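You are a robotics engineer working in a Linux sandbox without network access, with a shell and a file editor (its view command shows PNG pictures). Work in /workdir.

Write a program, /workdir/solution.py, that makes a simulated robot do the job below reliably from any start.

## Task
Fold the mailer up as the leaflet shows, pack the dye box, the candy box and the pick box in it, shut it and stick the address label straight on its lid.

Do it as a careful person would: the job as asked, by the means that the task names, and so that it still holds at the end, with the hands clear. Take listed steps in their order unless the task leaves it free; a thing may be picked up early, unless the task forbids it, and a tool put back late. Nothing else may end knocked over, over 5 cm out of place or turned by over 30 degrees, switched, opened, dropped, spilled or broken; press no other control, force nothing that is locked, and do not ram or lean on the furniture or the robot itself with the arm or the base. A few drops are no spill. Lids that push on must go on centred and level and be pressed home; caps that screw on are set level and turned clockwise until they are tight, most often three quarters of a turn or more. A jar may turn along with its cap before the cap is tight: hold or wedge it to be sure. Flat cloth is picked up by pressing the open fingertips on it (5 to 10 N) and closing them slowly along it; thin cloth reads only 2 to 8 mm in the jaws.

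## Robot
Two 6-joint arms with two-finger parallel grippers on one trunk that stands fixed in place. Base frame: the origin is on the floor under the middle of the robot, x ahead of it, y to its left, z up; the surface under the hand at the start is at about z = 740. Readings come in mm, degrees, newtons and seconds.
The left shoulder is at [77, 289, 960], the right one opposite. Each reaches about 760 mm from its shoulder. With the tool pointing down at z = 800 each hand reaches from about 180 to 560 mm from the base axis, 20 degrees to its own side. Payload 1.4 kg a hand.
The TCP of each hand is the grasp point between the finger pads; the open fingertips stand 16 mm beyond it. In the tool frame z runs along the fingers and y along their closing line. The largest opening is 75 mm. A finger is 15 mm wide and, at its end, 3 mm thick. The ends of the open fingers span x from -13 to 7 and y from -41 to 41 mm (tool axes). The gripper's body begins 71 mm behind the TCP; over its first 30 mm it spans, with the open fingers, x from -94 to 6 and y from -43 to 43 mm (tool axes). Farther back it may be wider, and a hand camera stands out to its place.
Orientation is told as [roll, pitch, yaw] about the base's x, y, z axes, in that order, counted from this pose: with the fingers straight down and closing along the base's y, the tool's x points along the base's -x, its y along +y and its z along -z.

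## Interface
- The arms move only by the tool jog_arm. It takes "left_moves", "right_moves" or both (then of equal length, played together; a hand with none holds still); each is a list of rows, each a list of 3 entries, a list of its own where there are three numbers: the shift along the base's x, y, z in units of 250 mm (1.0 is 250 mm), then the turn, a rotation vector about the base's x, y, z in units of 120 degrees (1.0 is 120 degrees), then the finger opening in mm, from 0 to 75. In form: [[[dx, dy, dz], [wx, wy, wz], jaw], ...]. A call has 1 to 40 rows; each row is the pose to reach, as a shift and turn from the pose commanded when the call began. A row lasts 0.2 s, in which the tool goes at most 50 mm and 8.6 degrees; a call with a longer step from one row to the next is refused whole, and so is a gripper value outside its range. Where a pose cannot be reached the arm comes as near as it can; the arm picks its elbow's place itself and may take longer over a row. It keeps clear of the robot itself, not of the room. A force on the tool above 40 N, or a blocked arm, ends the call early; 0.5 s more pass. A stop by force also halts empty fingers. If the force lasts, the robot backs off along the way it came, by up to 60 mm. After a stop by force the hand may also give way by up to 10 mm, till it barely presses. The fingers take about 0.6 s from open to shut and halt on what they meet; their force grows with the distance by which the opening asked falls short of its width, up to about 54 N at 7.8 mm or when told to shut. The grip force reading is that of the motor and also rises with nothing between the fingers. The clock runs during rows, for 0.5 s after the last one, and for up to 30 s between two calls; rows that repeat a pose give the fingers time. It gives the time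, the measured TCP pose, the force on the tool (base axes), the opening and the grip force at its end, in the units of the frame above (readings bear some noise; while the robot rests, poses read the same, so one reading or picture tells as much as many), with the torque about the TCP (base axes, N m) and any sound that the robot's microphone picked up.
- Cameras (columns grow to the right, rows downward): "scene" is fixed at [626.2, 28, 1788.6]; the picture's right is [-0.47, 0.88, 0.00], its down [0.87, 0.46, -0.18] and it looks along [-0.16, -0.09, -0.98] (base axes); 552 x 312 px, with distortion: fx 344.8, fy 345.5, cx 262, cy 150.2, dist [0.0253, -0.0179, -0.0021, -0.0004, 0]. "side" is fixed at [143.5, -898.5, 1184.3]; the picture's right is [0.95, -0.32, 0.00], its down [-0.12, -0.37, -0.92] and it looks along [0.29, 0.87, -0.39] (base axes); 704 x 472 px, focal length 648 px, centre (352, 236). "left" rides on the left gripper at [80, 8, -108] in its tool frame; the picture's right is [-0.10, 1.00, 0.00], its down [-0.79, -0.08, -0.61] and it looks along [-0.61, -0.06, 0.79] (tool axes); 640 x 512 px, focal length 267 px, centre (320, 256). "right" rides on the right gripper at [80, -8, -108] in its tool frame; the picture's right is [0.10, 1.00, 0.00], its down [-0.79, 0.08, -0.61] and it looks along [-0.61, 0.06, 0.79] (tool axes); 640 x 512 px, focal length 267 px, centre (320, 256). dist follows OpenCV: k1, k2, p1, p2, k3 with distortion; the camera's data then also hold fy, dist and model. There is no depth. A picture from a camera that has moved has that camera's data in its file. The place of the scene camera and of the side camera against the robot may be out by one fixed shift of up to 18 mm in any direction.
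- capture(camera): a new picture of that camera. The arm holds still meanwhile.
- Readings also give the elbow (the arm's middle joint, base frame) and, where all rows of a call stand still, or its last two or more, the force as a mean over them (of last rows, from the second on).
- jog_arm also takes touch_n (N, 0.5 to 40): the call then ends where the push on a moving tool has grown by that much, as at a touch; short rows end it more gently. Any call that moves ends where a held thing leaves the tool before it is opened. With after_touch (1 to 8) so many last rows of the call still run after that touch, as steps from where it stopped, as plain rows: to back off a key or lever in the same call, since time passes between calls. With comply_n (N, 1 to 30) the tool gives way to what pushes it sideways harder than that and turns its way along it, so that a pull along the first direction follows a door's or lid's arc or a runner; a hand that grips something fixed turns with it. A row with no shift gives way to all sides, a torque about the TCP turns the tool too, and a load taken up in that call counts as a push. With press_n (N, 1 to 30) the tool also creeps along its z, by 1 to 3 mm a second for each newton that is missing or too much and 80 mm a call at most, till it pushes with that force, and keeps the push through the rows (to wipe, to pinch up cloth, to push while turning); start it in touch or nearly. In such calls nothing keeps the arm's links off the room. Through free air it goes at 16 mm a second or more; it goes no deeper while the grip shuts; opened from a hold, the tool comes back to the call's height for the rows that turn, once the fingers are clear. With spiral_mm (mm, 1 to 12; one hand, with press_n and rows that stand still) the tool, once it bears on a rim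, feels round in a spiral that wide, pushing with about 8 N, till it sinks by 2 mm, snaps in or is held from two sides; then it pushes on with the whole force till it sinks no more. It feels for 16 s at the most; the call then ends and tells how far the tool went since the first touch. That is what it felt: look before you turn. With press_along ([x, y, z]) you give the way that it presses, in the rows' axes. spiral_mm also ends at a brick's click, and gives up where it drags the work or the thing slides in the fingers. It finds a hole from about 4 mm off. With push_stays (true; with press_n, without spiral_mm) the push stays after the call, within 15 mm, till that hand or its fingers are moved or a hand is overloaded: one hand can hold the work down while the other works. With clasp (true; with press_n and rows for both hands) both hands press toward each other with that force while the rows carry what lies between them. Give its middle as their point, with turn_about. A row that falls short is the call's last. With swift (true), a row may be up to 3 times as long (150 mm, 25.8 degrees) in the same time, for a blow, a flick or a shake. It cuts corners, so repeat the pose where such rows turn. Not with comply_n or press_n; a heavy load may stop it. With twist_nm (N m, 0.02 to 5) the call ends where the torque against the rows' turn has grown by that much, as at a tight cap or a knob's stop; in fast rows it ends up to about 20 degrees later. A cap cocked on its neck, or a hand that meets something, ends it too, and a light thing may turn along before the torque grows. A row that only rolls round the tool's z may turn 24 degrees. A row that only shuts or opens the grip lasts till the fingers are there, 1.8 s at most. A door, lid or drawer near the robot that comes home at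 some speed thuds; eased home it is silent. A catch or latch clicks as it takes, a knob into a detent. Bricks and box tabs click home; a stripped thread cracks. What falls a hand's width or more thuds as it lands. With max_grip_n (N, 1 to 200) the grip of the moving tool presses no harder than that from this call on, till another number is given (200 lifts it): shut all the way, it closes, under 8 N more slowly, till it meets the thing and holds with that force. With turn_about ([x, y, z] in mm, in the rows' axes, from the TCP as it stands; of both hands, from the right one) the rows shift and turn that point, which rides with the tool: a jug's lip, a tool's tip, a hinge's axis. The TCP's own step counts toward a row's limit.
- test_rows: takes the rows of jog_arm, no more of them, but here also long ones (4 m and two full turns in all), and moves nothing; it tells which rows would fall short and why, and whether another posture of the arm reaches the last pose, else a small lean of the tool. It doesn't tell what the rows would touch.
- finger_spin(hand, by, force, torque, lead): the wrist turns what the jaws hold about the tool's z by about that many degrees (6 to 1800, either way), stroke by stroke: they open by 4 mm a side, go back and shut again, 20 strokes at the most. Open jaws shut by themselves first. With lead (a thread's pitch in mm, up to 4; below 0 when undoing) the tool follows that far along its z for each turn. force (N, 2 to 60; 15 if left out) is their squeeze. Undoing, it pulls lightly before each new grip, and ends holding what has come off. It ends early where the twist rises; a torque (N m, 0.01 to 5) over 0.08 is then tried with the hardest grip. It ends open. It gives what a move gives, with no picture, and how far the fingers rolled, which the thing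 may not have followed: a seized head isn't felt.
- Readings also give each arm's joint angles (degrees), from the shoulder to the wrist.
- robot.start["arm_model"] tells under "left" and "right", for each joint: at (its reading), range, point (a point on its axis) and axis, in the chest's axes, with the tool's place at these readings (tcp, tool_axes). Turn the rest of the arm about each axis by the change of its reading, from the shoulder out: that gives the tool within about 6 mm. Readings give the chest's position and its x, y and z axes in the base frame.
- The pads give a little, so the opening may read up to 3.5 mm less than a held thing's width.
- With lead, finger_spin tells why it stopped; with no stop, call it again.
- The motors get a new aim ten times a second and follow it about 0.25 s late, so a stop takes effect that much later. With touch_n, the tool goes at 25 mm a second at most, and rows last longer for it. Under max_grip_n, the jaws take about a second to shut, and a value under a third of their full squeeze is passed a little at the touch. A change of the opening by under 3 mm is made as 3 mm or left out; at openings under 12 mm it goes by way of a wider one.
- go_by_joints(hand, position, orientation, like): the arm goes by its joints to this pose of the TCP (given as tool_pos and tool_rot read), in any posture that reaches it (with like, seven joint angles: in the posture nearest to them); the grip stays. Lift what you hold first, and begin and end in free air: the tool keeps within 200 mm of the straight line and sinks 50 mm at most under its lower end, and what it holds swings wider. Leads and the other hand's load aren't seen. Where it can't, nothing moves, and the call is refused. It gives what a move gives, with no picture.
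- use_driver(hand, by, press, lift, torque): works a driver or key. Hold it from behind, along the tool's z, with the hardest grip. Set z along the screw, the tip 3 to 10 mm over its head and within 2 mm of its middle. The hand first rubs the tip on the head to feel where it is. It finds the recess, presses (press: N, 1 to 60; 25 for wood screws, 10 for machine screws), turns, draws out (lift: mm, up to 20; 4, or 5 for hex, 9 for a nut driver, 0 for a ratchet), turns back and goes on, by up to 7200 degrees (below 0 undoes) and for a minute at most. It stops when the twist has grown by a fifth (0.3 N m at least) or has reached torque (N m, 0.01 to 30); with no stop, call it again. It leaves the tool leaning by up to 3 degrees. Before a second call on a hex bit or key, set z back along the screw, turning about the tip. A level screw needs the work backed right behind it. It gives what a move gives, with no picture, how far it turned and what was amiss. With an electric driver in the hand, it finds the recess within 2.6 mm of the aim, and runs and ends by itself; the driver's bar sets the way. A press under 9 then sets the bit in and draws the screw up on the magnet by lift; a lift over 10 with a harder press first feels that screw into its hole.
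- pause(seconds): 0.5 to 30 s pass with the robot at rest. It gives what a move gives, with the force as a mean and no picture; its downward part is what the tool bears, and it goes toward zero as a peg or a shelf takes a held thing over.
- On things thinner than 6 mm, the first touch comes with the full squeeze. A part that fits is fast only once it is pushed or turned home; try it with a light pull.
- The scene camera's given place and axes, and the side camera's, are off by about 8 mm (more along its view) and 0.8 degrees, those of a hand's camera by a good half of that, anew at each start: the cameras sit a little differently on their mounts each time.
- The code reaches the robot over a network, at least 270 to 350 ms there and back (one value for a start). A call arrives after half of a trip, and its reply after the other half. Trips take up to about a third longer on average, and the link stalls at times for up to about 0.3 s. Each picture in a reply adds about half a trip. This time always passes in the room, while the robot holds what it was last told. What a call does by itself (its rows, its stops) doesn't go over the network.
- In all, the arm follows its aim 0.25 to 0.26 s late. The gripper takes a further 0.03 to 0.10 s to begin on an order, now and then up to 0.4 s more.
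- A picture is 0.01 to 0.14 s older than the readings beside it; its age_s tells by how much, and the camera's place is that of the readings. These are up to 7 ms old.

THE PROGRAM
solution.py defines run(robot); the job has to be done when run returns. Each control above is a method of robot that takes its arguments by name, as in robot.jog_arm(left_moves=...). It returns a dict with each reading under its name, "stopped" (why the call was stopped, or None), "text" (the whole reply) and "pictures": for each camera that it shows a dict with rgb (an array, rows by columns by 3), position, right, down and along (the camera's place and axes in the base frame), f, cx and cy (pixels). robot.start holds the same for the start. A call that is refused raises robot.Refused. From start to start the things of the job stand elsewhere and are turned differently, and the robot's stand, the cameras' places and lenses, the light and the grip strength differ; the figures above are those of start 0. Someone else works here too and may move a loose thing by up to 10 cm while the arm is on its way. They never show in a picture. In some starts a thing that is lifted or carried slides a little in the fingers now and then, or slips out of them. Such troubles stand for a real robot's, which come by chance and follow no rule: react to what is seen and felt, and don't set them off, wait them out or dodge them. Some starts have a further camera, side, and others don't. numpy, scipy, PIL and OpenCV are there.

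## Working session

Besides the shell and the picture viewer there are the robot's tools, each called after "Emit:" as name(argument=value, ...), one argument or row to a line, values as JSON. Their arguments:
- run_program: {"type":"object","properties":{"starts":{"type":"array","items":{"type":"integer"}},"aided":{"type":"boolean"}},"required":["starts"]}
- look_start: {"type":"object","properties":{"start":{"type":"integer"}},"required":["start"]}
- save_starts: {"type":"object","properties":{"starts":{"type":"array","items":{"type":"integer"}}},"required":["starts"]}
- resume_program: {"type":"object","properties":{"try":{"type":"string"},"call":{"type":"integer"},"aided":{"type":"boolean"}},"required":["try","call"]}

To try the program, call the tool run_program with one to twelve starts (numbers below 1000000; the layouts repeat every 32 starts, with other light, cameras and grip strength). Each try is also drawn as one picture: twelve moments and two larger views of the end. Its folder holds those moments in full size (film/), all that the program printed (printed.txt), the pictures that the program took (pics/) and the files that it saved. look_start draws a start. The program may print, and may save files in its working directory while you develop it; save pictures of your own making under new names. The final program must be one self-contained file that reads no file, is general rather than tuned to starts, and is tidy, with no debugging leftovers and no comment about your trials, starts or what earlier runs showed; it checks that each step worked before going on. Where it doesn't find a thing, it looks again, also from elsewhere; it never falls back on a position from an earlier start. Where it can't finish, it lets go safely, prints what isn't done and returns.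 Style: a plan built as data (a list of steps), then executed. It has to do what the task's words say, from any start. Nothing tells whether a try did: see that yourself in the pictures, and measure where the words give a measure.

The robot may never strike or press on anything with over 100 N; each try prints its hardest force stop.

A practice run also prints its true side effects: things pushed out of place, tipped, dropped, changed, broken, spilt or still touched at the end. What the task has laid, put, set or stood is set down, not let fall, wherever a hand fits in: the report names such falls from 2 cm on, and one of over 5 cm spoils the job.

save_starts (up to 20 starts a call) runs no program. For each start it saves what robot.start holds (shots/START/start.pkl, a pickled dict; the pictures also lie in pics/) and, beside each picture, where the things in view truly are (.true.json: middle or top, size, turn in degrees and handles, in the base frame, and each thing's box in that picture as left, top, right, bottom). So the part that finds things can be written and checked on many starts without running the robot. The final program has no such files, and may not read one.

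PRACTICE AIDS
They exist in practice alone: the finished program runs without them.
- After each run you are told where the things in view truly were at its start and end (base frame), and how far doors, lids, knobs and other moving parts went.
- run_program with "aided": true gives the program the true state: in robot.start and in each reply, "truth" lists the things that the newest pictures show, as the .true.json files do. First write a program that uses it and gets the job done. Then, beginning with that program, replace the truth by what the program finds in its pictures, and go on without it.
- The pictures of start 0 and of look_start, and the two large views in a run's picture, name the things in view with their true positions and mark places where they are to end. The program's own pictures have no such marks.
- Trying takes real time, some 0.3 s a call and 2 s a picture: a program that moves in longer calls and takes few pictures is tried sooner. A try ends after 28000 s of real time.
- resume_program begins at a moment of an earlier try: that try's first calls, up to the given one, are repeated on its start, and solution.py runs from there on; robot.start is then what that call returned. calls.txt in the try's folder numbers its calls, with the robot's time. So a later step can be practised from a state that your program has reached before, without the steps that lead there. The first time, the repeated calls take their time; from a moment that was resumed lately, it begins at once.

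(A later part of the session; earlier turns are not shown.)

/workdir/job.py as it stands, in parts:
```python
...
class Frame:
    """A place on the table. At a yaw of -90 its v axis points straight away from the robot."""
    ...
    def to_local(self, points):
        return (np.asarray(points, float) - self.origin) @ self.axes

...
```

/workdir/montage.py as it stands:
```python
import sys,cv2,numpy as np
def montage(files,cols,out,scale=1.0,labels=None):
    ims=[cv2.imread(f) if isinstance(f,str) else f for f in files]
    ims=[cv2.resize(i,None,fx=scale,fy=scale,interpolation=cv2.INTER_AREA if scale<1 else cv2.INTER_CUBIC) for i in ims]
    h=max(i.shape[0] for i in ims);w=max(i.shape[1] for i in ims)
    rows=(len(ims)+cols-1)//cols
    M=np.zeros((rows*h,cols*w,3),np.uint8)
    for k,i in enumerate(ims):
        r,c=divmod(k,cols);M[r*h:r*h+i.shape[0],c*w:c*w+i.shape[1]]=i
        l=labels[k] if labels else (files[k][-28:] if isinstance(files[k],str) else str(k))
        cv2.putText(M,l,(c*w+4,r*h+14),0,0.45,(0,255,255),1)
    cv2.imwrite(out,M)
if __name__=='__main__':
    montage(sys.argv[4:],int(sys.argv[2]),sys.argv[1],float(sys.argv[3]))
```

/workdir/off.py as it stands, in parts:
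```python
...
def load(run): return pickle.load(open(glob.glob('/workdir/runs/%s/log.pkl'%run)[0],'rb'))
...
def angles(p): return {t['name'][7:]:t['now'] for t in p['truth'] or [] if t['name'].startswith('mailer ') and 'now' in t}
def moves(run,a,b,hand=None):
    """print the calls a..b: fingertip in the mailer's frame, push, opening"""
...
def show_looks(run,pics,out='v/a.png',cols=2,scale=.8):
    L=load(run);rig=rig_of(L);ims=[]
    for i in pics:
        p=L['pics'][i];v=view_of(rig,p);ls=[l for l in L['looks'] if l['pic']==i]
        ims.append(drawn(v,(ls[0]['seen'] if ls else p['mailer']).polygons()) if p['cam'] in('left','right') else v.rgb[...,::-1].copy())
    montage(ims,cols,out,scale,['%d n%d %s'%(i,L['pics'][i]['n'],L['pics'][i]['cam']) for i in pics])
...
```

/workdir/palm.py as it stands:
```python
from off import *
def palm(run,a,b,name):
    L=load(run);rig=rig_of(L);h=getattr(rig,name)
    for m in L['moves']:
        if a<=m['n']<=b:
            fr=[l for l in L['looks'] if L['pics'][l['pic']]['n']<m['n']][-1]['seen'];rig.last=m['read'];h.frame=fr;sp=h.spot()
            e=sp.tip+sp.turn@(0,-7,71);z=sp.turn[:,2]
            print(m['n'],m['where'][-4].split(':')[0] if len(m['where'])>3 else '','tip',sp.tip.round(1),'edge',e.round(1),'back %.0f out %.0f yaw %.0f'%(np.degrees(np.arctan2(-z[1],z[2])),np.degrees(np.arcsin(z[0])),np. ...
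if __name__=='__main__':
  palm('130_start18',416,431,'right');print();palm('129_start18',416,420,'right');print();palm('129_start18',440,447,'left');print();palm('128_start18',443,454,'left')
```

View /workdir/v/a.png

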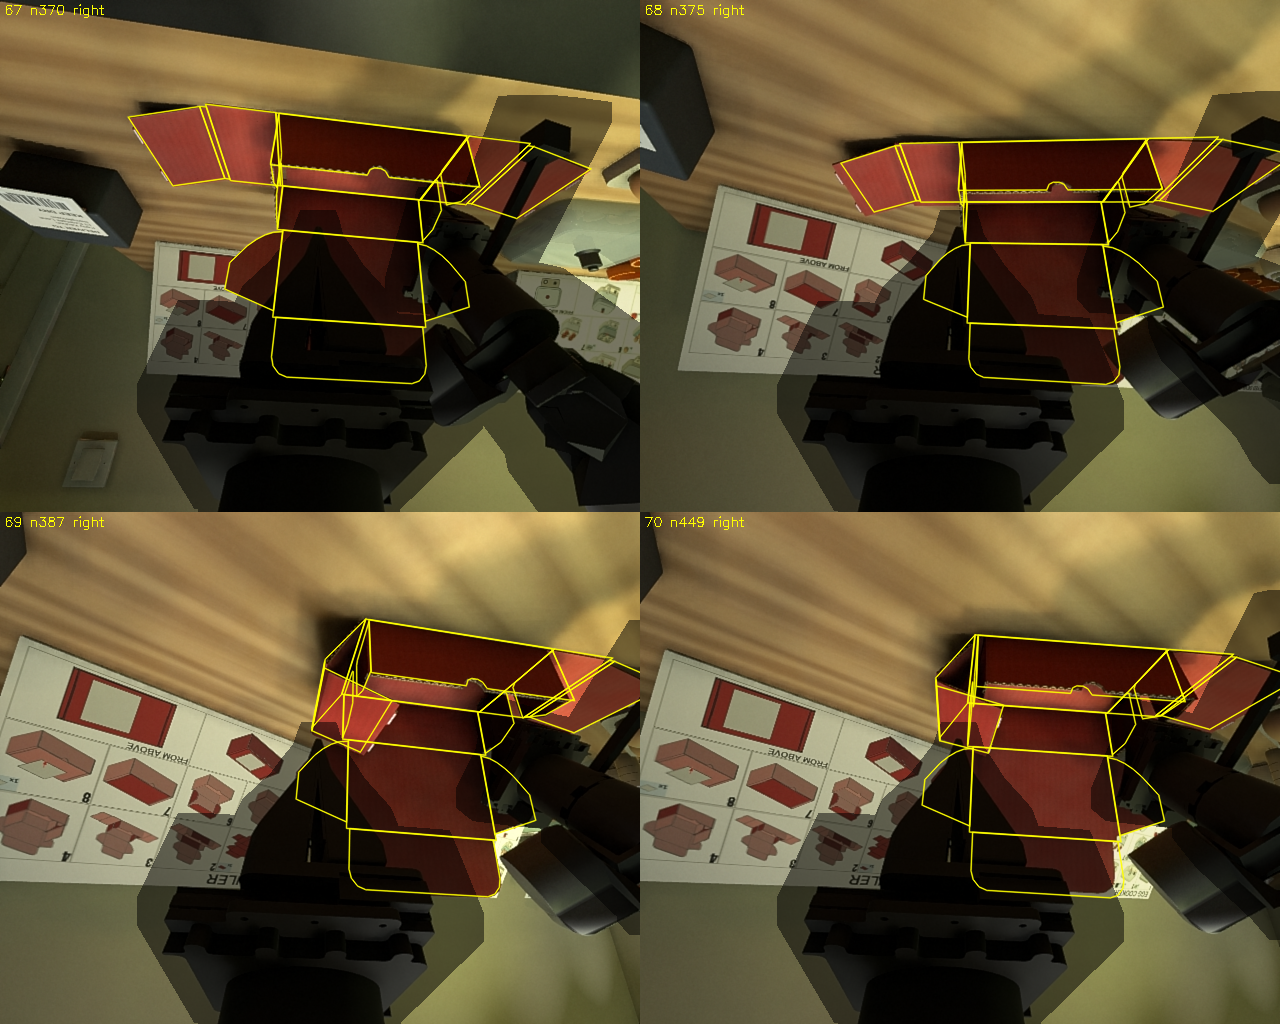

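```bash
cd /workdir; python3 - <<'E'
from off import *
from palm import palm
print('9 R');palm('132_start9',414,426,'right');print('9 L');palm('132_start9',438,455,'left')
print('2 R');palm('132_start2',371,379,'right');print();palm('132_start2',383,398,'right');print();palm('132_start2',429,472,'right');print('2 L');palm('132_start2',486,500,'left')
E
```

```text
9 R
414 roll tip [270.2 -15.4  77.9] edge [303.1 -34.7 138.2] back 11 out 28 yaw 4 jaw 0.0 grip 40 [-1.  0. -1.] 
415 roll tip [273.3 -22.8  26.9] edge [319.4 -38.1  79.2] back 9 out 41 yaw 5 jaw 0.0 grip 40 [-2.  2.  0.] 
416 roll tip [267.6 -21.7  10.3] edge [314.8 -37.2  61.6] back 9 out 42 yaw 7 jaw 0.0 grip 40 [-2.  1.  2.] 
417 roll tip [121.4 -17.5  73.6] edge [170.5 -45.7 117. ] back 25 out 44 yaw 18 jaw 59.8 grip 0 [ 3. -2. -2.] 
418 roll tip [95.5 24.1 31.7] edge [100.5 -33.4  73.6] back 48 out 4 yaw 4 jaw 41.9 grip 1 [-0.  0.  2.] 
419 press_home tip [92.3 29.1 34.2] edge [ 93.2 -30.1  74. ] back 50 out 1 yaw 0 jaw 20.0 grip 0 [-1.  2.  3.] 
420 press_home tip [96.8 31.2 34.7] edge [ 97.  -28.3  74.2] back 51 out 0 yaw -0 jaw 8.5 grip 53 [0. 2. 3.] 
421 press_home tip [96.7 31.2 34.7] edge [ 97.1 -28.3  74.1] back 51 out 0 yaw -0 jaw 9.2 grip 9 [-1.  2.  4.] 
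422 press_home tip [96.  30.4 31.8] edge [ 96.9 -29.3  71. ] back 51 out 1 yaw 0 jaw 9.2 grip 10 [-5.  1. 12.] 
423 press_home tip [95.4 31.3 29.1] edge [ 96.5 -28.5  68. ] back 51 out 1 yaw 0 jaw 9.2 grip 10 [-5. -1. 12.] 
424 press_home tip [95.8 31.7 27. ] edge [ 96.8 -28.   65.9] back 51 out 1 yaw 0 jaw 9.2 grip 10 [-6. -1. 19.] click, click
425 press_home tip [91.3 32.2 27. ] edge [ 93.2 -27.6  65.9] back 51 out 2 yaw 1 jaw 20.2 grip 0 [-3. -1. 15.] 
426 press_home tip [92.9 30.7 96. ] edge [ 93.7 -28.6 135.7] back 51 out 1 yaw 0 jaw 20.2 grip 0 [-0.  0. -3.] 
9 L
438 fold_left_wall tip [384.5 -86.9 201.6] edge [383.9 -94.4 272.6] back 0 out -0 yaw -3 jaw 20.0 grip 0 [-2. -1. -1.] 
439 <lambda> tip [384.5 -86.8 201.7] edge [383.9 -94.3 272.7] back 0 out -0 yaw -3 jaw 20.0 grip 0 [-2. -0. -0.] 
440 picture tip [ -17.2 -120.1  170. ] edge [ -24.5 -160.6  228.3] back 29 out -5 yaw -11 jaw 0.0 grip 40 [-2.  5. -2.] 
442 roll tip [271.  -19.7  76.8] edge [302.8 -38.4 137.8] back 11 out 27 yaw 2 jaw 0.0 grip 40 [0. 0. 1.] 
443 roll tip [275.6 -25.5  22.5] edge [320.3 -40.8  76. ] back 9 out 39 yaw 4 jaw 0.0 grip 40 [ 0. -0.  0.] 
444 roll tip [266.2 -22.    8.9] edge [313.3 -37.9  60.1] back 10 out 41 yaw 7 jaw 0.0 grip 40 [-3.  1.  2.] 
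445 roll tip [125.8 -18.3  75.1] edge [174.2 -46.3 119.5] back 25 out 43 yaw 18 jaw 59.8 grip 0 [-3.  4.  3.] 
446 roll tip [89.6 28.4 35. ] edge [ 96.3 -29.6  76. ] back 49 out 5 yaw 4 jaw 42.1 grip 1 [-2.  1.  1.] 
447 press_home tip [92.1 29.7 35.1] edge [ 92.7 -29.7  74.5] back 51 out 1 yaw 0 jaw 21.4 grip 12 [ 0. -2.  4.] 
448 press_home tip [93.4 30.4 35.9] edge [ 93.9 -29.3  75.1] back 51 out 1 yaw -0 jaw 16.8 grip 42 [-1.  0.  3.] 
449 press_home tip [91.9 29.5 35. ] edge [ 92.4 -29.8  74.6] back 51 out 1 yaw -0 jaw 21.9 grip 1 [-1.  4.  2.] 
450 press_home tip [97.3 30.4 35.3] edge [ 97.6 -29.2  74.6] back 51 out 0 yaw 0 jaw 8.5 grip 52 [ 0. -3.  4.] 
451 press_home tip [97.3 30.4 35.3] edge [ 97.6 -29.2  74.6] back 51 out 0 yaw 0 jaw 9.0 grip 14 [-0. -2.  4.] 
452 press_home tip [97.2 29.5 30.6] edge [ 97.6 -30.   70. ] back 51 out 0 yaw 0 jaw 9.2 grip 10 [-5.  2. 12.] click, click
453 press_home tip [96.9 25.8 24.4] edge [ 98.1 -32.5  65.5] back 49 out 1 yaw 1 jaw 20.2 grip 0 [ 0. -2. 10.] 
454 press_home tip [93.3 27.9 91.5] edge [ 94.1 -30.7 132.2] back 50 out 1 yaw 1 jaw 20.2 grip 0 [ 0.  0. -3.] 
455 rest tip [514.  -14.8 203.3] edge [514.  -20.5 274.4] back -1 out -1 yaw 7 jaw 20.2 grip 0 [-2.  0.  1.] 
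2 R
371 roll tip [271.4 -24.8  31.8] edge [305.3 -61.5  82.7] back 29 out 28 yaw 17 jaw 0.0 grip 44 [-6.  0.  6.] 
372 roll tip [270.5 -28.2  23. ] edge [303.9 -63.1  75.5] back 27 out 28 yaw 17 jaw 0.0 grip 43 [ 4.  1. 24.] 
373 roll tip [124.7 -16.7  66.2] edge [172.3 -45.4 111. ] back 25 out 42 yaw 17 jaw 59.8 grip 0 [ 4. -2. -2.] 
374 roll tip [123.2  32.8  45.1] edge [121.2 -26.5  84.8] back 51 out -2 yaw 1 jaw 40.6 grip 0 [  0. -13.  14.] 
375 press_home tip [117.6  34.7  44.5] edge [112.1 -25.4  82.5] back 52 out -5 yaw -2 jaw 19.5 grip 0 [ -1. -12.  15.] 
376 press_home tip [111.6  34.8  40.5] edge [108.4 -25.3  78.6] back 52 out -3 yaw -1 jaw 0.0 grip 39 [-0. -6.  8.] 
377 leave tip [127.2  35.9  44.1] edge [120.4 -24.6  81.4] back 53 out -6 yaw -3 jaw 38.8 grip 0 [  3. -13.  11.] 
378 leave tip [ 99.6 -33.7  87.5] edge [ 98.9 -92.9 127.2] back 50 out -1 yaw -0 jaw 40.0 grip 0 [ 3.  3. -2.] 
379 fold_right_wall tip [ 99.5 -33.8  87. ] edge [ 99.  -93.  126.9] back 50 out -0 yaw -0 jaw 40.0 grip 0 [-0.  0.  0.] 

383 roll tip [273.3  -9.4  76.2] edge [304.8 -32.5 135.9] back 15 out 26 yaw 7 jaw 0.0 grip 44 [-2.  0.  0.] 
384 roll tip [272.9 -22.9  29.5] edge [316.1 -46.4  81.1] back 17 out 37 yaw 11 jaw 0.0 grip 44 [-5.  0.  2.] 
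385 roll tip [270.9 -23.1  16.5] edge [313.9 -45.7  68.7] back 16 out 37 yaw 11 jaw 0.0 grip 44 [ 8. -1. 14.] 
386 roll tip [121.9 -20.9  71.2] edge [170.5 -48.7 115.6] back 24 out 43 yaw 17 jaw 59.8 grip 0 [ 5. -4.  1.] 
387 roll tip [95.8 23.6 31. ] edge [100.5 -33.7  73.2] back 48 out 4 yaw 3 jaw 42.2 grip 1 [-1.  2.  2.] 
388 press_home tip [98.3 24.5 29.9] edge [ 97.4 -33.8  70.9] back 49 out -1 yaw -0 jaw 18.6 grip 4 [-4. -3.  4.] 
389 press_home tip [101.5  24.8  29.3] edge [100.8 -33.6  70.3] back 49 out -1 yaw -0 jaw 8.1 grip 52 [-2. -2.  1.] 
390 press_home tip [102.2  25.3  29.6] edge [101.6 -33.1  70.6] back 49 out -1 yaw -0 jaw 9.0 grip 10 [-3. -3.  1.] 
391 press_home tip [102.3  24.3  26.3] edge [101.7 -34.2  67.2] back 49 out -1 yaw -0 jaw 9.0 grip 10 [-5. -4. 16.] 
392 press_home tip [102.1  24.3  25.5] edge [101.5 -34.2  66.3] back 49 out -1 yaw -0 jaw 9.0 grip 10 [-8. -4. 24.] 
393 press_home tip [101.5  24.4  25.2] edge [101.  -34.2  65.9] back 50 out -0 yaw -0 jaw 9.0 grip 10 [-8. -5. 24.] 
394 press_home tip [102.   24.7  24.8] edge [101.4 -33.9  65.5] back 50 out -0 yaw -0 jaw 9.0 grip 11 [-14.  -8.  31.] 
395 press_home tip [100.4  28.5  29.8] edge [ 99.9 -30.6  69.7] back 50 out -0 yaw -0 jaw 14.3 grip 1 [ 3. -0. -3.] 
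396 press_home tip [102.4  28.5  30.3] edge [101.5 -30.5  70.3] back 50 out -1 yaw -1 jaw 8.7 grip 25 [ 0. -1. -0.] 
397 press_home tip [102.4  28.5  30.3] edge [101.5 -30.5  70.3] back 50 out -1 yaw -1 jaw 8.7 grip 25 [ 0. -1. -1.] 
398 press_home tip [102.7  26.6  27.2] edge [101.8 -32.4  67.4] back 50 out -1 yaw -1 jaw 8.7 grip 24 [ 0. -0.  9.] 

429 roll tip [270.  -15.3  76.2] edge [302.4 -37.8 135.6] back 14 out 27 yaw 6 jaw 0.0 grip 43 [-2.  0. -0.] 
430 roll tip [272.3 -23.4  29.8] edge [315.3 -47.8  81.2] back 18 out 37 yaw 12 jaw 0.0 grip 43 [-1. -1.  1.] 
431 roll tip [270.8 -23.   17. ] edge [313.5 -46.3  69.2] back 17 out 37 yaw 12 jaw 0.0 grip 44 [ 4. -1. 14.] 
432 roll tip [121.8 -16.3  70.9] edge [170.1 -45.  114.9] back 25 out 43 yaw 17 jaw 60.1 grip 0 [ 5.  0. -2.] 
433 roll tip [97.  23.9 31.6] edge [101.1 -33.3  74. ] back 48 out 3 yaw 3 jaw 42.2 grip 1 [-1.  0.  3.] 
434 press_home tip [97.7 27.1 31.2] edge [ 97.  -31.6  71.8] back 50 out -1 yaw -0 jaw 18.0 grip 1 [-2. -2.  3.] 
435 press_home tip [102.6  27.2  31.3] edge [101.5 -31.6  71.7] back 50 out -1 yaw -1 jaw 8.1 grip 57 [1. 0. 2.] 
436 press_home tip [101.8  27.2  31.5] edge [100.9 -31.7  71.8] back 50 out -1 yaw -1 jaw 8.7 grip 10 [ 0. -1.  2.] 
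437 press_home tip [103.2  26.8  28.4] edge [102.1 -32.2  68.4] back 50 out -1 yaw -1 jaw 9.0 grip 10 [-4. -2. 12.] 
438 press_home tip [102.1  28.1  26.7] edge [101.3 -31.   66.6] back 50 out -1 yaw -1 jaw 9.0 grip 5 [-10.  -6.  19.] 
439 press_home tip [102.1  28.3  26. ] edge [101.3 -30.8  65.9] back 50 out -1 yaw -1 jaw 9.3 grip 5 [-9. -5. 22.] 
440 press_home tip [101.9  28.4  25.8] edge [101.1 -30.8  65.7] back 50 out -1 yaw -1 jaw 9.3 grip 5 [-7. -5. 23.] 
441 press_home tip [102.   28.8  25.3] edge [101.2 -30.4  65.2] back 50 out -1 yaw -1 jaw 9.3 grip 6 [-10.  -9.  27.] 
442 press_home tip [100.4  29.5  30.8] edge [100.  -29.7  70.6] back 50 out -0 yaw -0 jaw 14.3 grip 1 [ 1. -0. -4.] 
443 press_home tip [102.   29.2  30.8] edge [101.2 -30.   70.6] back 50 out -1 yaw -1 jaw 8.4 grip 57 [ 2. -0. -0.] 
444 press_home tip [102.1  29.3  30.8] edge [101.2 -29.9  70.6] back 50 out -1 yaw -1 jaw 9.0 grip 15 [ 0. -1.  1.] 
445 press_home tip [102.1  27.6  27.5] edge [101.1 -31.5  67.5] back 50 out -1 yaw -1 jaw 9.0 grip 15 [-4. -5. 11.] 
446 press_home tip [102.   28.1  26.9] edge [100.9 -31.1  66.7] back 50 out -1 yaw -1 jaw 9.0 grip 15 [-7. -8. 17.] 
447 press_home tip [102.3  28.2  26.3] edge [101.2 -31.   66.1] back 50 out -1 yaw -1 jaw 9.0 grip 15 [-11.  -8.  23.] 
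448 press_home tip [102.4  28.6  25.8] edge [101.3 -30.6  65.6] back 50 out -1 yaw -1 jaw 9.0 grip 15 [-11.  -8.  26.] 
449 press_home tip [100.8  30.4  30.6] edge [100.2 -28.8  70.4] back 50 out -1 yaw -0 jaw 14.3 grip 1 [ 4.  2. -3.] 
450 press_home tip [102.2  29.3  30.7] edge [101.2 -30.   70.4] back 51 out -1 yaw -1 jaw 8.4 grip 57 [ 4.  1. -0.] 
451 press_home tip [102.7  29.4  30.7] edge [101.6 -29.9  70.4] back 51 out -1 yaw -1 jaw 9.0 grip 7 [ 1.  1. -0.] 
452 press_home tip [102.7  27.8  27.5] edge [101.7 -31.4  67.3] back 50 out -1 yaw -1 jaw 9.0 grip 7 [-1. -2.  9.] 
453 press_home tip [102.5  27.9  26.4] edge [101.5 -31.2  66.3] back 50 out -1 yaw -1 jaw 9.0 grip 7 [-8. -6. 20.] 
454 press_home tip [102.6  28.   26.1] edge [101.5 -31.1  66. ] back 50 out -1 yaw -1 jaw 9.3 grip 6 [-9. -7. 23.] 
455 press_home tip [102.6  28.2  25.6] edge [101.6 -30.9  65.5] back 50 out -1 yaw -1 jaw 9.3 grip 7 [-11.  -7.  26.] 
456 press_home tip [100.6  29.8  30.7] edge [100.1 -29.4  70.5] back 50 out -0 yaw -0 jaw 14.3 grip 1 [-0. -0. -2.] 
457 press_home tip [102.2  29.9  30.8] edge [101.2 -29.3  70.6] back 50 out -1 yaw -1 jaw 8.4 grip 57 [ 2. -0.  1.] 
458 press_home tip [102.3  29.7  30.9] edge [101.2 -29.5  70.7] back 50 out -1 yaw -1 jaw 8.7 grip 17 [4. 1. 0.] 
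459 press_home tip [103.   27.9  27.5] edge [101.9 -31.2  67.6] back 50 out -1 yaw -1 jaw 8.7 grip 17 [-0. -1.  9.] 
460 press_home tip [102.9  28.3  26.7] edge [101.7 -30.9  66.5] back 50 out -1 yaw -1 jaw 8.7 grip 17 [-6. -5. 17.] 
461 press_home tip [102.9  28.3  26.2] edge [101.8 -30.9  65.9] back 51 out -1 yaw -1 jaw 9.0 grip 18 [-6. -5. 22.] 
462 press_home tip [102.7  28.4  25.6] edge [101.7 -30.8  65.3] back 51 out -1 yaw -1 jaw 9.0 grip 18 [-9. -8. 27.] 
463 press_home tip [100.5  30.4  30.7] edge [ 99.6 -28.9  70.4] back 51 out -1 yaw -1 jaw 13.9 grip 1 [-0. -0. -3.] 
464 press_home tip [103.   30.4  31.1] edge [101.6 -28.8  70.9] back 50 out -1 yaw -1 jaw 8.4 grip 42 [ 1. -1. -0.] 
465 press_home tip [103.   30.4  31.2] edge [101.6 -28.8  71. ] back 50 out -1 yaw -1 jaw 8.4 grip 42 [ 0. -1. -1.] 
466 press_home tip [103.1  28.2  27.5] edge [101.7 -30.9  67.5] back 50 out -1 yaw -1 jaw 9.0 grip 9 [-1. -1.  8.] 
467 press_home tip [103.4  28.3  26.2] edge [102.  -30.8  66.3] back 50 out -1 yaw -1 jaw 9.0 grip 9 [-5. -4. 15.] 
468 press_home tip [103.3  28.5  25.5] edge [101.8 -30.6  65.4] back 50 out -1 yaw -1 jaw 9.0 grip 9 [-7. -6. 22.] 
469 press_home tip [102.9  29.4  24.8] edge [101.6 -29.9  64.5] back 51 out -1 yaw -1 jaw 9.3 grip 10 [-9. -6. 24.] 
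470 press_home tip [103.4  29.6  24.2] edge [102.  -29.7  63.8] back 51 out -1 yaw -1 jaw 9.3 grip 10 [-13.  -7.  29.] click, click
471 press_home tip [100.9  32.4  25.5] edge [100.1 -27.5  64.2] back 51 out -1 yaw -1 jaw 20.1 grip 0 [-6. -3. 19.] 
472 press_home tip [97.5 30.9 94.3] edge [ 96.9 -28.4 133.9] back 51 out -0 yaw -0 jaw 20.1 grip 0 [ 0. -0. -4.] 
2 L
486 picture tip [  37.5 -117.2  169.1] edge [  56.4 -153.5  227.6] back 26 out 13 yaw 28 jaw 0.0 grip 43 [-3.  3. -1.] 
488 roll tip [270.8 -21.   76.7] edge [303.  -39.6 137.5] back 11 out 27 yaw 2 jaw 0.0 grip 43 [-3.  1.  0.] 
489 roll tip [274.7 -25.1  25.6] edge [319.9 -40.3  78.6] back 9 out 40 yaw 4 jaw 0.0 grip 43 [1. 0. 2.] 
490 roll tip [266.6 -20.   10.5] edge [313.6 -36.2  61.6] back 10 out 41 yaw 7 jaw 0.0 grip 42 [0. 0. 2.] 
491 roll tip [124.  -18.7  74.8] edge [172.5 -46.7 119.1] back 25 out 43 yaw 18 jaw 59.8 grip 0 [-3.  2.  2.] 
492 roll tip [89.5 28.2 34.9] edge [ 96.2 -29.8  75.9] back 49 out 5 yaw 4 jaw 42.2 grip 1 [-3.  1.  2.] 
493 press_home tip [90.7 30.3 35.6] edge [ 91.9 -28.9  75.4] back 50 out 1 yaw 1 jaw 21.7 grip 8 [ 1. -2.  4.] 
494 press_home tip [91.5 31.1 36.2] edge [ 92.7 -28.5  75.4] back 51 out 1 yaw -0 jaw 16.1 grip 50 [-2.  1.  6.] 
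495 press_home tip [89.5 30.1 35.2] edge [ 90.7 -29.3  74.7] back 51 out 1 yaw 0 jaw 21.1 grip 1 [-2.  2.  1.] 
496 press_home tip [94.9 31.6 35.7] edge [ 95.6 -28.   74.9] back 51 out 1 yaw 0 jaw 8.4 grip 57 [-1.  0.  2.] 
497 press_home tip [95.  31.4 35.7] edge [ 95.8 -28.2  74.9] back 51 out 1 yaw 0 jaw 9.0 grip 14 [ 2. -3.  2.] 
498 press_home tip [95.3 30.6 32.2] edge [ 96.6 -29.1  71.3] back 51 out 1 yaw 1 jaw 9.3 grip 10 [-3.  0. 13.] 
499 press_home tip [95.1 30.9 30.5] edge [ 96.3 -28.8  69.6] back 51 out 1 yaw 1 jaw 9.3 grip 11 [-4.  2. 15.] click, click
500 press_home tip [94.6 27.2 24.7] edge [ 96.5 -31.6  65.1] back 50 out 2 yaw 1 jaw 20.5 grip 0 [-2.  2. 10.] 
```

```bash
cd /workdir; python3 - <<'E'
from off import *
for run,a,b in (('132_start2',64,70),('132_start9',70,75),('132_start19',67,73)):
    L=load(run)
    for i in range(a,b):
        p=L['pics'][i];t={t['name']:t for t in p['truth']};l=[l for l in L['looks'] if l['pic']==i]
        s=l[-1]['seen'] if l else None;m=t.get('mailer')
        print(run,i,p['cam'],p['n'],m and (m['centre'],m['yaw']),s and 'err %s'%Frame(*m['centre'][:2],m['yaw']).to_local(s.origin)[:2].round(1),{''.join(w[0] for w in k[7:].split()):(v['centre'][2],v.get('now')) for k,v in t.items() if k.startswith('mailer ') and ('wall' in k)})
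print(L['pics'][68]['truth'][0])
E
```

```text
132_start2 64 right 364 ([344.0, -64.0, 742.0], -95.0) err [-1.4 10.2] {'low': (742.0, 0.2), 'lwt': (742.0, 0.9), 'bw': (777.0, 88.8), 'liw': (753.0, 17.7), 'fw': (776.0, 86.2)}
132_start2 65 right 369 ([421.0, -3.0, 751.0], -58.0) err [-2.7 18.9] {'low': (741.0, 5.4), 'lwt': (742.0, 0.8), 'liw': (753.0, 17.7), 'bw': (786.0, 90.2), 'fw': (786.0, 86.3)}
132_start2 66 right 382 ([409.0, 29.0, 741.0], -61.0) err [5.4 9.6] {'low': (742.0, 0.3), 'lwt': (742.0, 0.8), 'liw': (753.0, 17.7), 'bw': (777.0, 92.2), 'fw': (776.0, 87.1), 'riw': (849.0, 23.1)}
132_start2 67 right 428 ([414.0, 25.0, 742.0], -61.0) err [ 2.6 10.2] {'low': (742.0, 0.3), 'lwt': (742.0, 0.7), 'liw': (753.0, 17.6), 'bw': (777.0, 91.4), 'fw': (776.0, 85.3), 'riw': (814.0, 70.6)}
132_start2 68 right 474 ([416.0, 24.0, 742.0], -61.0) err [ 6.2 11.3] {'low': (742.0, 0.9), 'lwt': (742.0, 0.6), 'liw': (753.0, 17.6), 'bw': (778.0, 91.1), 'fw': (777.0, 88.0), 'rwt': (814.0, 82.4)}
132_start2 69 left 487 ([410.0, -126.0, 742.0], -86.0) err [ 0.1 12.4] {'rwt': (812.0, 82.4), 'riw': (778.0, 98.0), 'row': (777.0, 89.7), 'fw': (776.0, 88.3), 'bw': (777.0, 90.1)}
132_start9 70 right 408 ([404.0, -55.0, 741.0], -99.0) err [  0.5 -13.3] {'low': (742.0, 0.2), 'lwt': (742.0, 0.7), 'bw': (776.0, 83.1), 'liw': (753.0, 18.0), 'fw': (776.0, 85.9)}
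132_start9 71 right 413 ([410.0, -50.0, 745.0], -93.0) err [  2.4 -12.8] {'low': (744.0, 1.4), 'lwt': (745.0, 0.7), 'bw': (783.0, 83.0), 'liw': (756.0, 18.0), 'fw': (777.0, 85.7)}
132_start9 72 right 428 ([411.0, -48.0, 742.0], -92.0) err [ -1.5 -12. ] {'low': (742.0, 0.4), 'lwt': (742.0, 0.7), 'bw': (777.0, 85.9), 'liw': (753.0, 18.0), 'fw': (776.0, 87.7), 'rwt': (812.0, 80.6)}
132_start9 73 left 441 ([426.0, -165.0, 741.0], -81.0) err [ -1.8 -14.6] {'rwt': (812.0, 80.3), 'riw': (778.0, 100.0), 'row': (777.0, 90.0), 'fw': (776.0, 87.9), 'bw': (777.0, 86.1)}
132_start9 74 right 461 ([430.0, -99.0, 741.0], -101.0) err [  1.7 -10.8] {'rwt': (812.0, 79.2), 'fw': (776.0, 89.2), 'riw': (778.0, 100.1), 'row': (777.0, 89.7)}
132_start19 67 right 370 ([350.0, 36.0, 742.0], -89.0) err [-0.6  5.2] {'low': (742.0, 0.3), 'lwt': (742.0, 0.8), 'bw': (777.0, 89.0), 'liw': (753.0, 17.8), 'fw': (776.0, 86.6)}
132_start19 68 right 375 ([411.0, 70.0, 747.0], -65.0) err [-2.2  8.4] {'low': (742.0, 3.4), 'lwt': (742.0, 0.8), 'liw': (753.0, 17.7), 'bw': (782.0, 91.1), 'fw': (781.0, 86.8)}
132_start19 69 right 387 ([411.0, 80.0, 744.0], -65.0) err [-5.3  5.4] {'low': (742.0, 1.5), 'lwt': (742.0, 0.7), 'bw': (779.0, 91.3), 'liw': (753.0, 17.7), 'fw': (778.0, 87.3), 'riw': (824.0, 43.0)}
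132_start19 70 right 449 ([422.0, 88.0, 742.0], -62.0) err [8.5 5.4] {'low': (742.0, 0.4), 'lwt': (742.0, 0.6), 'bw': (777.0, 90.7), 'liw': (753.0, 17.7), 'fw': (776.0, 82.3), 'riw': (816.0, 68.7)}
132_start19 71 right 501 ([431.0, 86.0, 742.0], -58.0) err [9.  5.6] {'low': (742.0, 0.7), 'lwt': (742.0, 0.5), 'liw': (753.0, 17.6), 'bw': (777.0, 90.4), 'fw': (777.0, 84.8), 'riw': (821.0, 75.2)}
132_start19 72 scene 554 ([440.0, 87.0, 743.0], -55.0) None {'low': (742.0, 1.2), 'riw': (818.0, 82.2), 'rwt': (809.0, 27.4), 'lwt': (742.0, 0.5), 'row': (775.0, 59.9), 'liw': (753.0, 17.6)}
{'name': 'mailer', 'centre': [411.0, 70.0, 747.0], 'size': [206.0, 118.0, 3.0], 'yaw': -65.0, 'tilt': 3, 'foot_top_z': [740.0, 753.0]}
```

```bash
cd /workdir; python3 - <<'E'
from off import *
moves('132_start9',610,670);show_looks('132_start9',[103,104,105,108,109,110],cols=3,scale=.8)
L=load('132_start9')
for i in range(102,116):
    p=L['pics'][i];t={t['name']:t for t in p['truth']};m=t.get('mailer');print(i,p['n'],p['cam'],m and (m['centre'],m['yaw'],m.get('tilt')),{k:v for k,v in angles(p).items() if 'lid' in k or 'flap' in k or 'wall' in k[-9:] and 'er' not in k})
E
```

```text
610 1279 travel:407  l tip [ 412.8 -173.8  199.5] jaw 29.4 push [-0. -2.  1.] F [-4.  0. -1.]  
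611 1282 travel:407  l tip [ 412.3 -175.6  199.7] jaw 29.4 push [ 0. -2.  0.] F [-2.  0. -0.] r tip [176.5   8.8 254.9] jaw 0.0 push [-2. -0. -1.] F [-3.  3. -1.]  
613 1285 travel:407  r tip [  4.8  48.9 240.6] jaw 55.2 push [ 4. -2. -3.] F [-3. -1. -0.]  
614 1286 shut_lid:2204  r tip [ 15.2  37.6 200. ] jaw 55.2 push [-2.  4.  0.] F [5. 1. 0.]  
615 1289 shut_lid:2205  r tip [ 13.2  37.  165.2] jaw 42.6 push [-1.  2. -2.] F [-3.  1.  1.]  
616 1294 shut_lid:2206  r tip [ 13.2 -25.7 105.2] jaw 45.3 push [-1.  2. -3.] F [2. 2. 3.]  
617 1296 shut_lid:2207  r tip [ 13.7 -32.2  87.2] jaw 46.0 push [-2.  4. -6.] F [ 0. -0.  4.]  
618 1298 shut_lid:2208  r tip [  8.7 -35.8  90.7] jaw 72.2 push [ 2. -5. -1.] F [-1. -1.  2.]  
619 1300 shut_lid:2209  r tip [  9.9 -42.3  72.5] jaw 72.0 push [ 1. -6. -9.] F [-1. -1. 11.]  
620 1302 nudge:413  r tip [ 13.1 -56.2 122.5] jaw 72.0 push [ 3. -3.  6.] F [ 0.  1. -2.]  
621 1304 travel:407  r tip [175.8   7.9 252.5] jaw 0.0 push [ 1. -2.  3.] F [-4.  2. -2.]  
623 1309 travel:407  r tip [280.3 266.8 151.6] jaw 74.5 push [ 1. -2. -0.] F [-6.  1. -0.]  
625 1313 travel:407  r tip [321.  208.2 146.1] jaw 43.7 push [-1.  5.  2.] F [ 4. -0. -1.]  
626 1314 take_label:2264  r tip [319.9 215.2  81.2] jaw 43.7 push [ 1.  9. -3.] F [-0.  1.  2.]  
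627 1316 take_label:2265  r tip [317.3 253.9  87.2] jaw 43.7 push [ 2.  8. -6.] F [-3.  1.  2.]  
628 1319 take_label:2266  r tip [320.7 249.3  86.6] jaw 0.0 push [  4.  31. -15.] F [-22.   8.  16.]  
629 1322 take_label:2267  r tip [313.6 253.   93.8] jaw 0.0 push [-0. -1.  1.] F [-0.  0.  1.]  
630 1326 take_label:2268  r tip [318.1 234.7 172.7] jaw 0.0 push [ -3. -11.   4.] F [ 1.  0. -2.]  
632 1330 travel:407  l tip [  60.1 -113.   231.3] jaw 0.0 push [-1.  4. -4.] F [-0.  1.  0.]  
634 1332 travel:407  l tip [  96.2 -124.2  287.9] jaw 0.0 push [ 1. -3.  4.] F [-0.  0. -2.]  
636 1336 travel:407  l tip [ 404.4 -165.6  199.6] jaw 0.0 push [-1. -2.  1.] F [-3. -1. -1.] r tip [310.9 238.9 173.7] jaw 0.0 push [-2. -6.  2.] F [ 1.  1. -2.]  
637 1340 travel:407  l tip [ 405.6 -166.7  199.8] jaw 0.0 push [-1. -1.  0.] F [-1. -1.  0.] r tip [ 31.7 -25.3 177.4] jaw 0.0 push [ 4. -7. -0.] F [-0. -0.  2.]  
638 1343 stick_label:2290  r tip [ 35.5 -25.5 135.1] jaw 0.0 push [-0.  0. -1.] F [-2. -1.  3.]  
639 1346 travel:407  l tip [101.6 -11.  208.8] jaw 0.0 push [-2. -1. -3.] F [-7.  3. -2.]  
641 1349 stick_label:2292  r tip [ -3.8 -54.9 136.6] jaw 0.0 push [ 3.  1. -2.] F [-1. -4.  1.]  
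642 1353 stick_label:2293  r tip [ -2.2 -55.2  89.5] jaw 0.0 push [ 0.  1. -3.] F [-2. -6.  3.]  
643 1355 stick_label:2294  r tip [ -1.8 -55.3  85.3] jaw 0.0 push [ 0.  2. -7.] F [-2. -3.  6.]  
644 1356 travel:407  l tip [ 33.2  22.1 164.6] jaw 0.0 push [ 1. -4. -2.] F [-3.  2. -0.]  
645 1358 held_down:1575  l tip [35.4 14.1 84.7] jaw 0.0 push [-0.  2.  0.] F [ 8. -4. -0.] r tip [ -1.2 -54.5  85.2] jaw 0.0 push [-1.  1. -6.] F [-1. -2.  4.]  
646 1360 settle:457  l tip [35.2 12.  74.9] jaw 0.0 push [ -1.   3. -11.] F [-6.  4. 10.]  
647 1362 stick_label:2296  r tip [ -1.4 -55.6  80.3] jaw 9.9 push [-2. -1. -0.] F [ 3.  5. -3.]  
648 1365 stick_label:2297  r tip [-15.1 -77.6  90.1] jaw 9.9 push [-2.  0. -0.] F [ 1.  3. -0.]  
649 1366 stick_label:2298   
650 1367 held_down:1578  l tip [ 35.5  22.5 163.6] jaw 0.0 push [  4. -10.  -0.] F [-7.  4. -1.] r tip [-14.  -76.6  89.6] jaw 9.9 push [-45. -43.  38.] F [ 1.  2. -2.]  
651 1370 travel:407  l tip [ 400.8 -167.9  197.3] jaw 0.0 push [ 1. -1.  8.] F [3. 1. 0.] r tip [-14.4 -77.4  89.5] jaw 9.9 push [-44. -43.  38.] F [ 0.  1. -1.]  
652 1373 travel:407  l tip [ 402.9 -168.8  197.3] jaw 0.0 push [ 0. -1.  8.] F [4. 1. 1.] r tip [264.5   5.4 151.4] jaw 9.9 push [-24.   2. 116.] F [-0. -1. -1.]  
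653 1376 travel:407  r tip [  71.1 -100.9  182.4] jaw 0.0 push [ 10. -34. 127.] F [ 0.  1. -1.]  
655 1380 travel:407  r tip [99.3 29.4 98.4] jaw 0.0 push [  6. -10.  55.] F [-10.   2.  -2.]  
658 1382 nudge:413  l tip [ 548.4 -108.2  201.3] jaw 0.0 push [ 0. -1. -0.] F [-2. -0. -2.] r tip [99.3 31.3 97. ] jaw 0.0 push [  6. -11.  56.] F [-10.   2.  -2.]  
659 1384 grip:410  l tip [ 548.4 -109.1  201.6] jaw 28.1 push [ 0. -0. -1.] F [-1. -0. -2.]  
660 1385 nudge:413  l tip [ 548.9 -108.9  202.7] jaw 28.1 push [-0. -0. -1.] F [-1.  0. -2.]  
661 1386 anchor:489   
662 1387 nudge:413  r tip [99.8 33.3 98.3] jaw 0.0 push [ 0. -3.  4.] F [-0.  0. -1.]  
663 1390 grip:410  r tip [97.  24.6 97.8] jaw 28.1 push [ 1. -0.  5.] F [ 4.  0. -2.]  
664 1391 nudge:413   
665 1392 anchor:489  r tip [97.5 24.9 95.5] jaw 28.1 push [ 1. -1.  3.] F [ 5. -1.  0.]  
666 1394 travel:407  r tip [ 124.  -172.5  201.9] jaw 28.1 push [ 1.  0. -5.] F [ 2. -0.  1.]  
667 1396 travel:407  r tip [  58.5 -111.3  229.1] jaw 0.0 push [0. 1. 0.] F [3. 1. 1.]  
669 1399 travel:407  r tip [ 83.6  19.3 174.7] jaw 0.0 push [-3. -3. -2.] F [-6. -0. -2.]  
102 600 right ([428.0, -99.0, 741.0], -101.0, 0) {'left wall top': 83.4, 'front wall': 90.3, 'left lid wing': 87.6, 'back wall': 89.0, 'lid': -2.1, 'right lid wing': 89.8}
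103 606 right ([428.0, -99.0, 742.0], -101.0, 0) {'left wall top': 83.4, 'front wall': 90.2, 'left lid wing': 87.6, 'back wall': 89.3, 'lid': -1.3, 'right lid wing': 89.8}
104 612 right ([428.0, -93.0, 741.0], -102.0, 0) {'right lid wing': 89.7, 'tuck flap': 81.5, 'right wall top': 78.0}
105 622 right ([410.0, -96.0, 741.0], -103.0, 0) {'right lid wing': 89.6, 'right wall top': 77.8}
106 624 right ([410.0, -96.0, 741.0], -103.0, 0) {}
107 631 right ([410.0, -96.0, 741.0], -103.0, 0) {}
108 633 left ([410.0, -96.0, 741.0], -103.0, 0) {'tuck flap': 68.4, 'left lid wing': 88.3, 'lid': 47.8, 'left wall top': 83.3, 'front wall': 90.8, 'right lid wing': 89.6}
109 635 left ([410.0, -96.0, 741.0], -103.0, 0) {'tuck flap': 68.4, 'left lid wing': 88.3, 'lid': 47.8, 'left wall top': 83.3, 'front wall': 90.8, 'right lid wing': 89.6}
110 640 left ([419.0, -98.0, 741.0], -102.0, 0) {'tuck flap': 68.4, 'lid': 56.4, 'right lid wing': 89.6, 'right wall top': 77.8, 'front wall': 90.7, 'left lid wing': 88.5}
111 654 right ([505.0, -198.0, 741.0], -83.0, 0) {'tuck flap': 73.7}
112 656 right ([564.0, -207.0, 741.0], -58.0, 0) {'tuck flap': 82.1, 'front wall': 90.6, 'right lid wing': 89.3, 'right wall top': 77.0, 'lid': 66.1, 'back wall': 90.0}
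113 657 scene ([567.0, -207.0, 741.0], -56.0, 0) {'tuck flap': 82.6, 'right lid wing': 89.3, 'right wall top': 77.0, 'front wall': 90.6, 'lid': 61.7, 'back wall': 90.0}
114 668 right ([571.0, -207.0, 741.0], -54.0, 0) {'tuck flap': 81.5}
115 670 right ([571.0, -207.0, 741.0], -54.0, 0) {'right lid wing': 89.3, 'right wall top': 77.0, 'lid': 55.8, 'tuck flap': 81.5, 'front wall': 90.6, 'back wall': 90.0}
```

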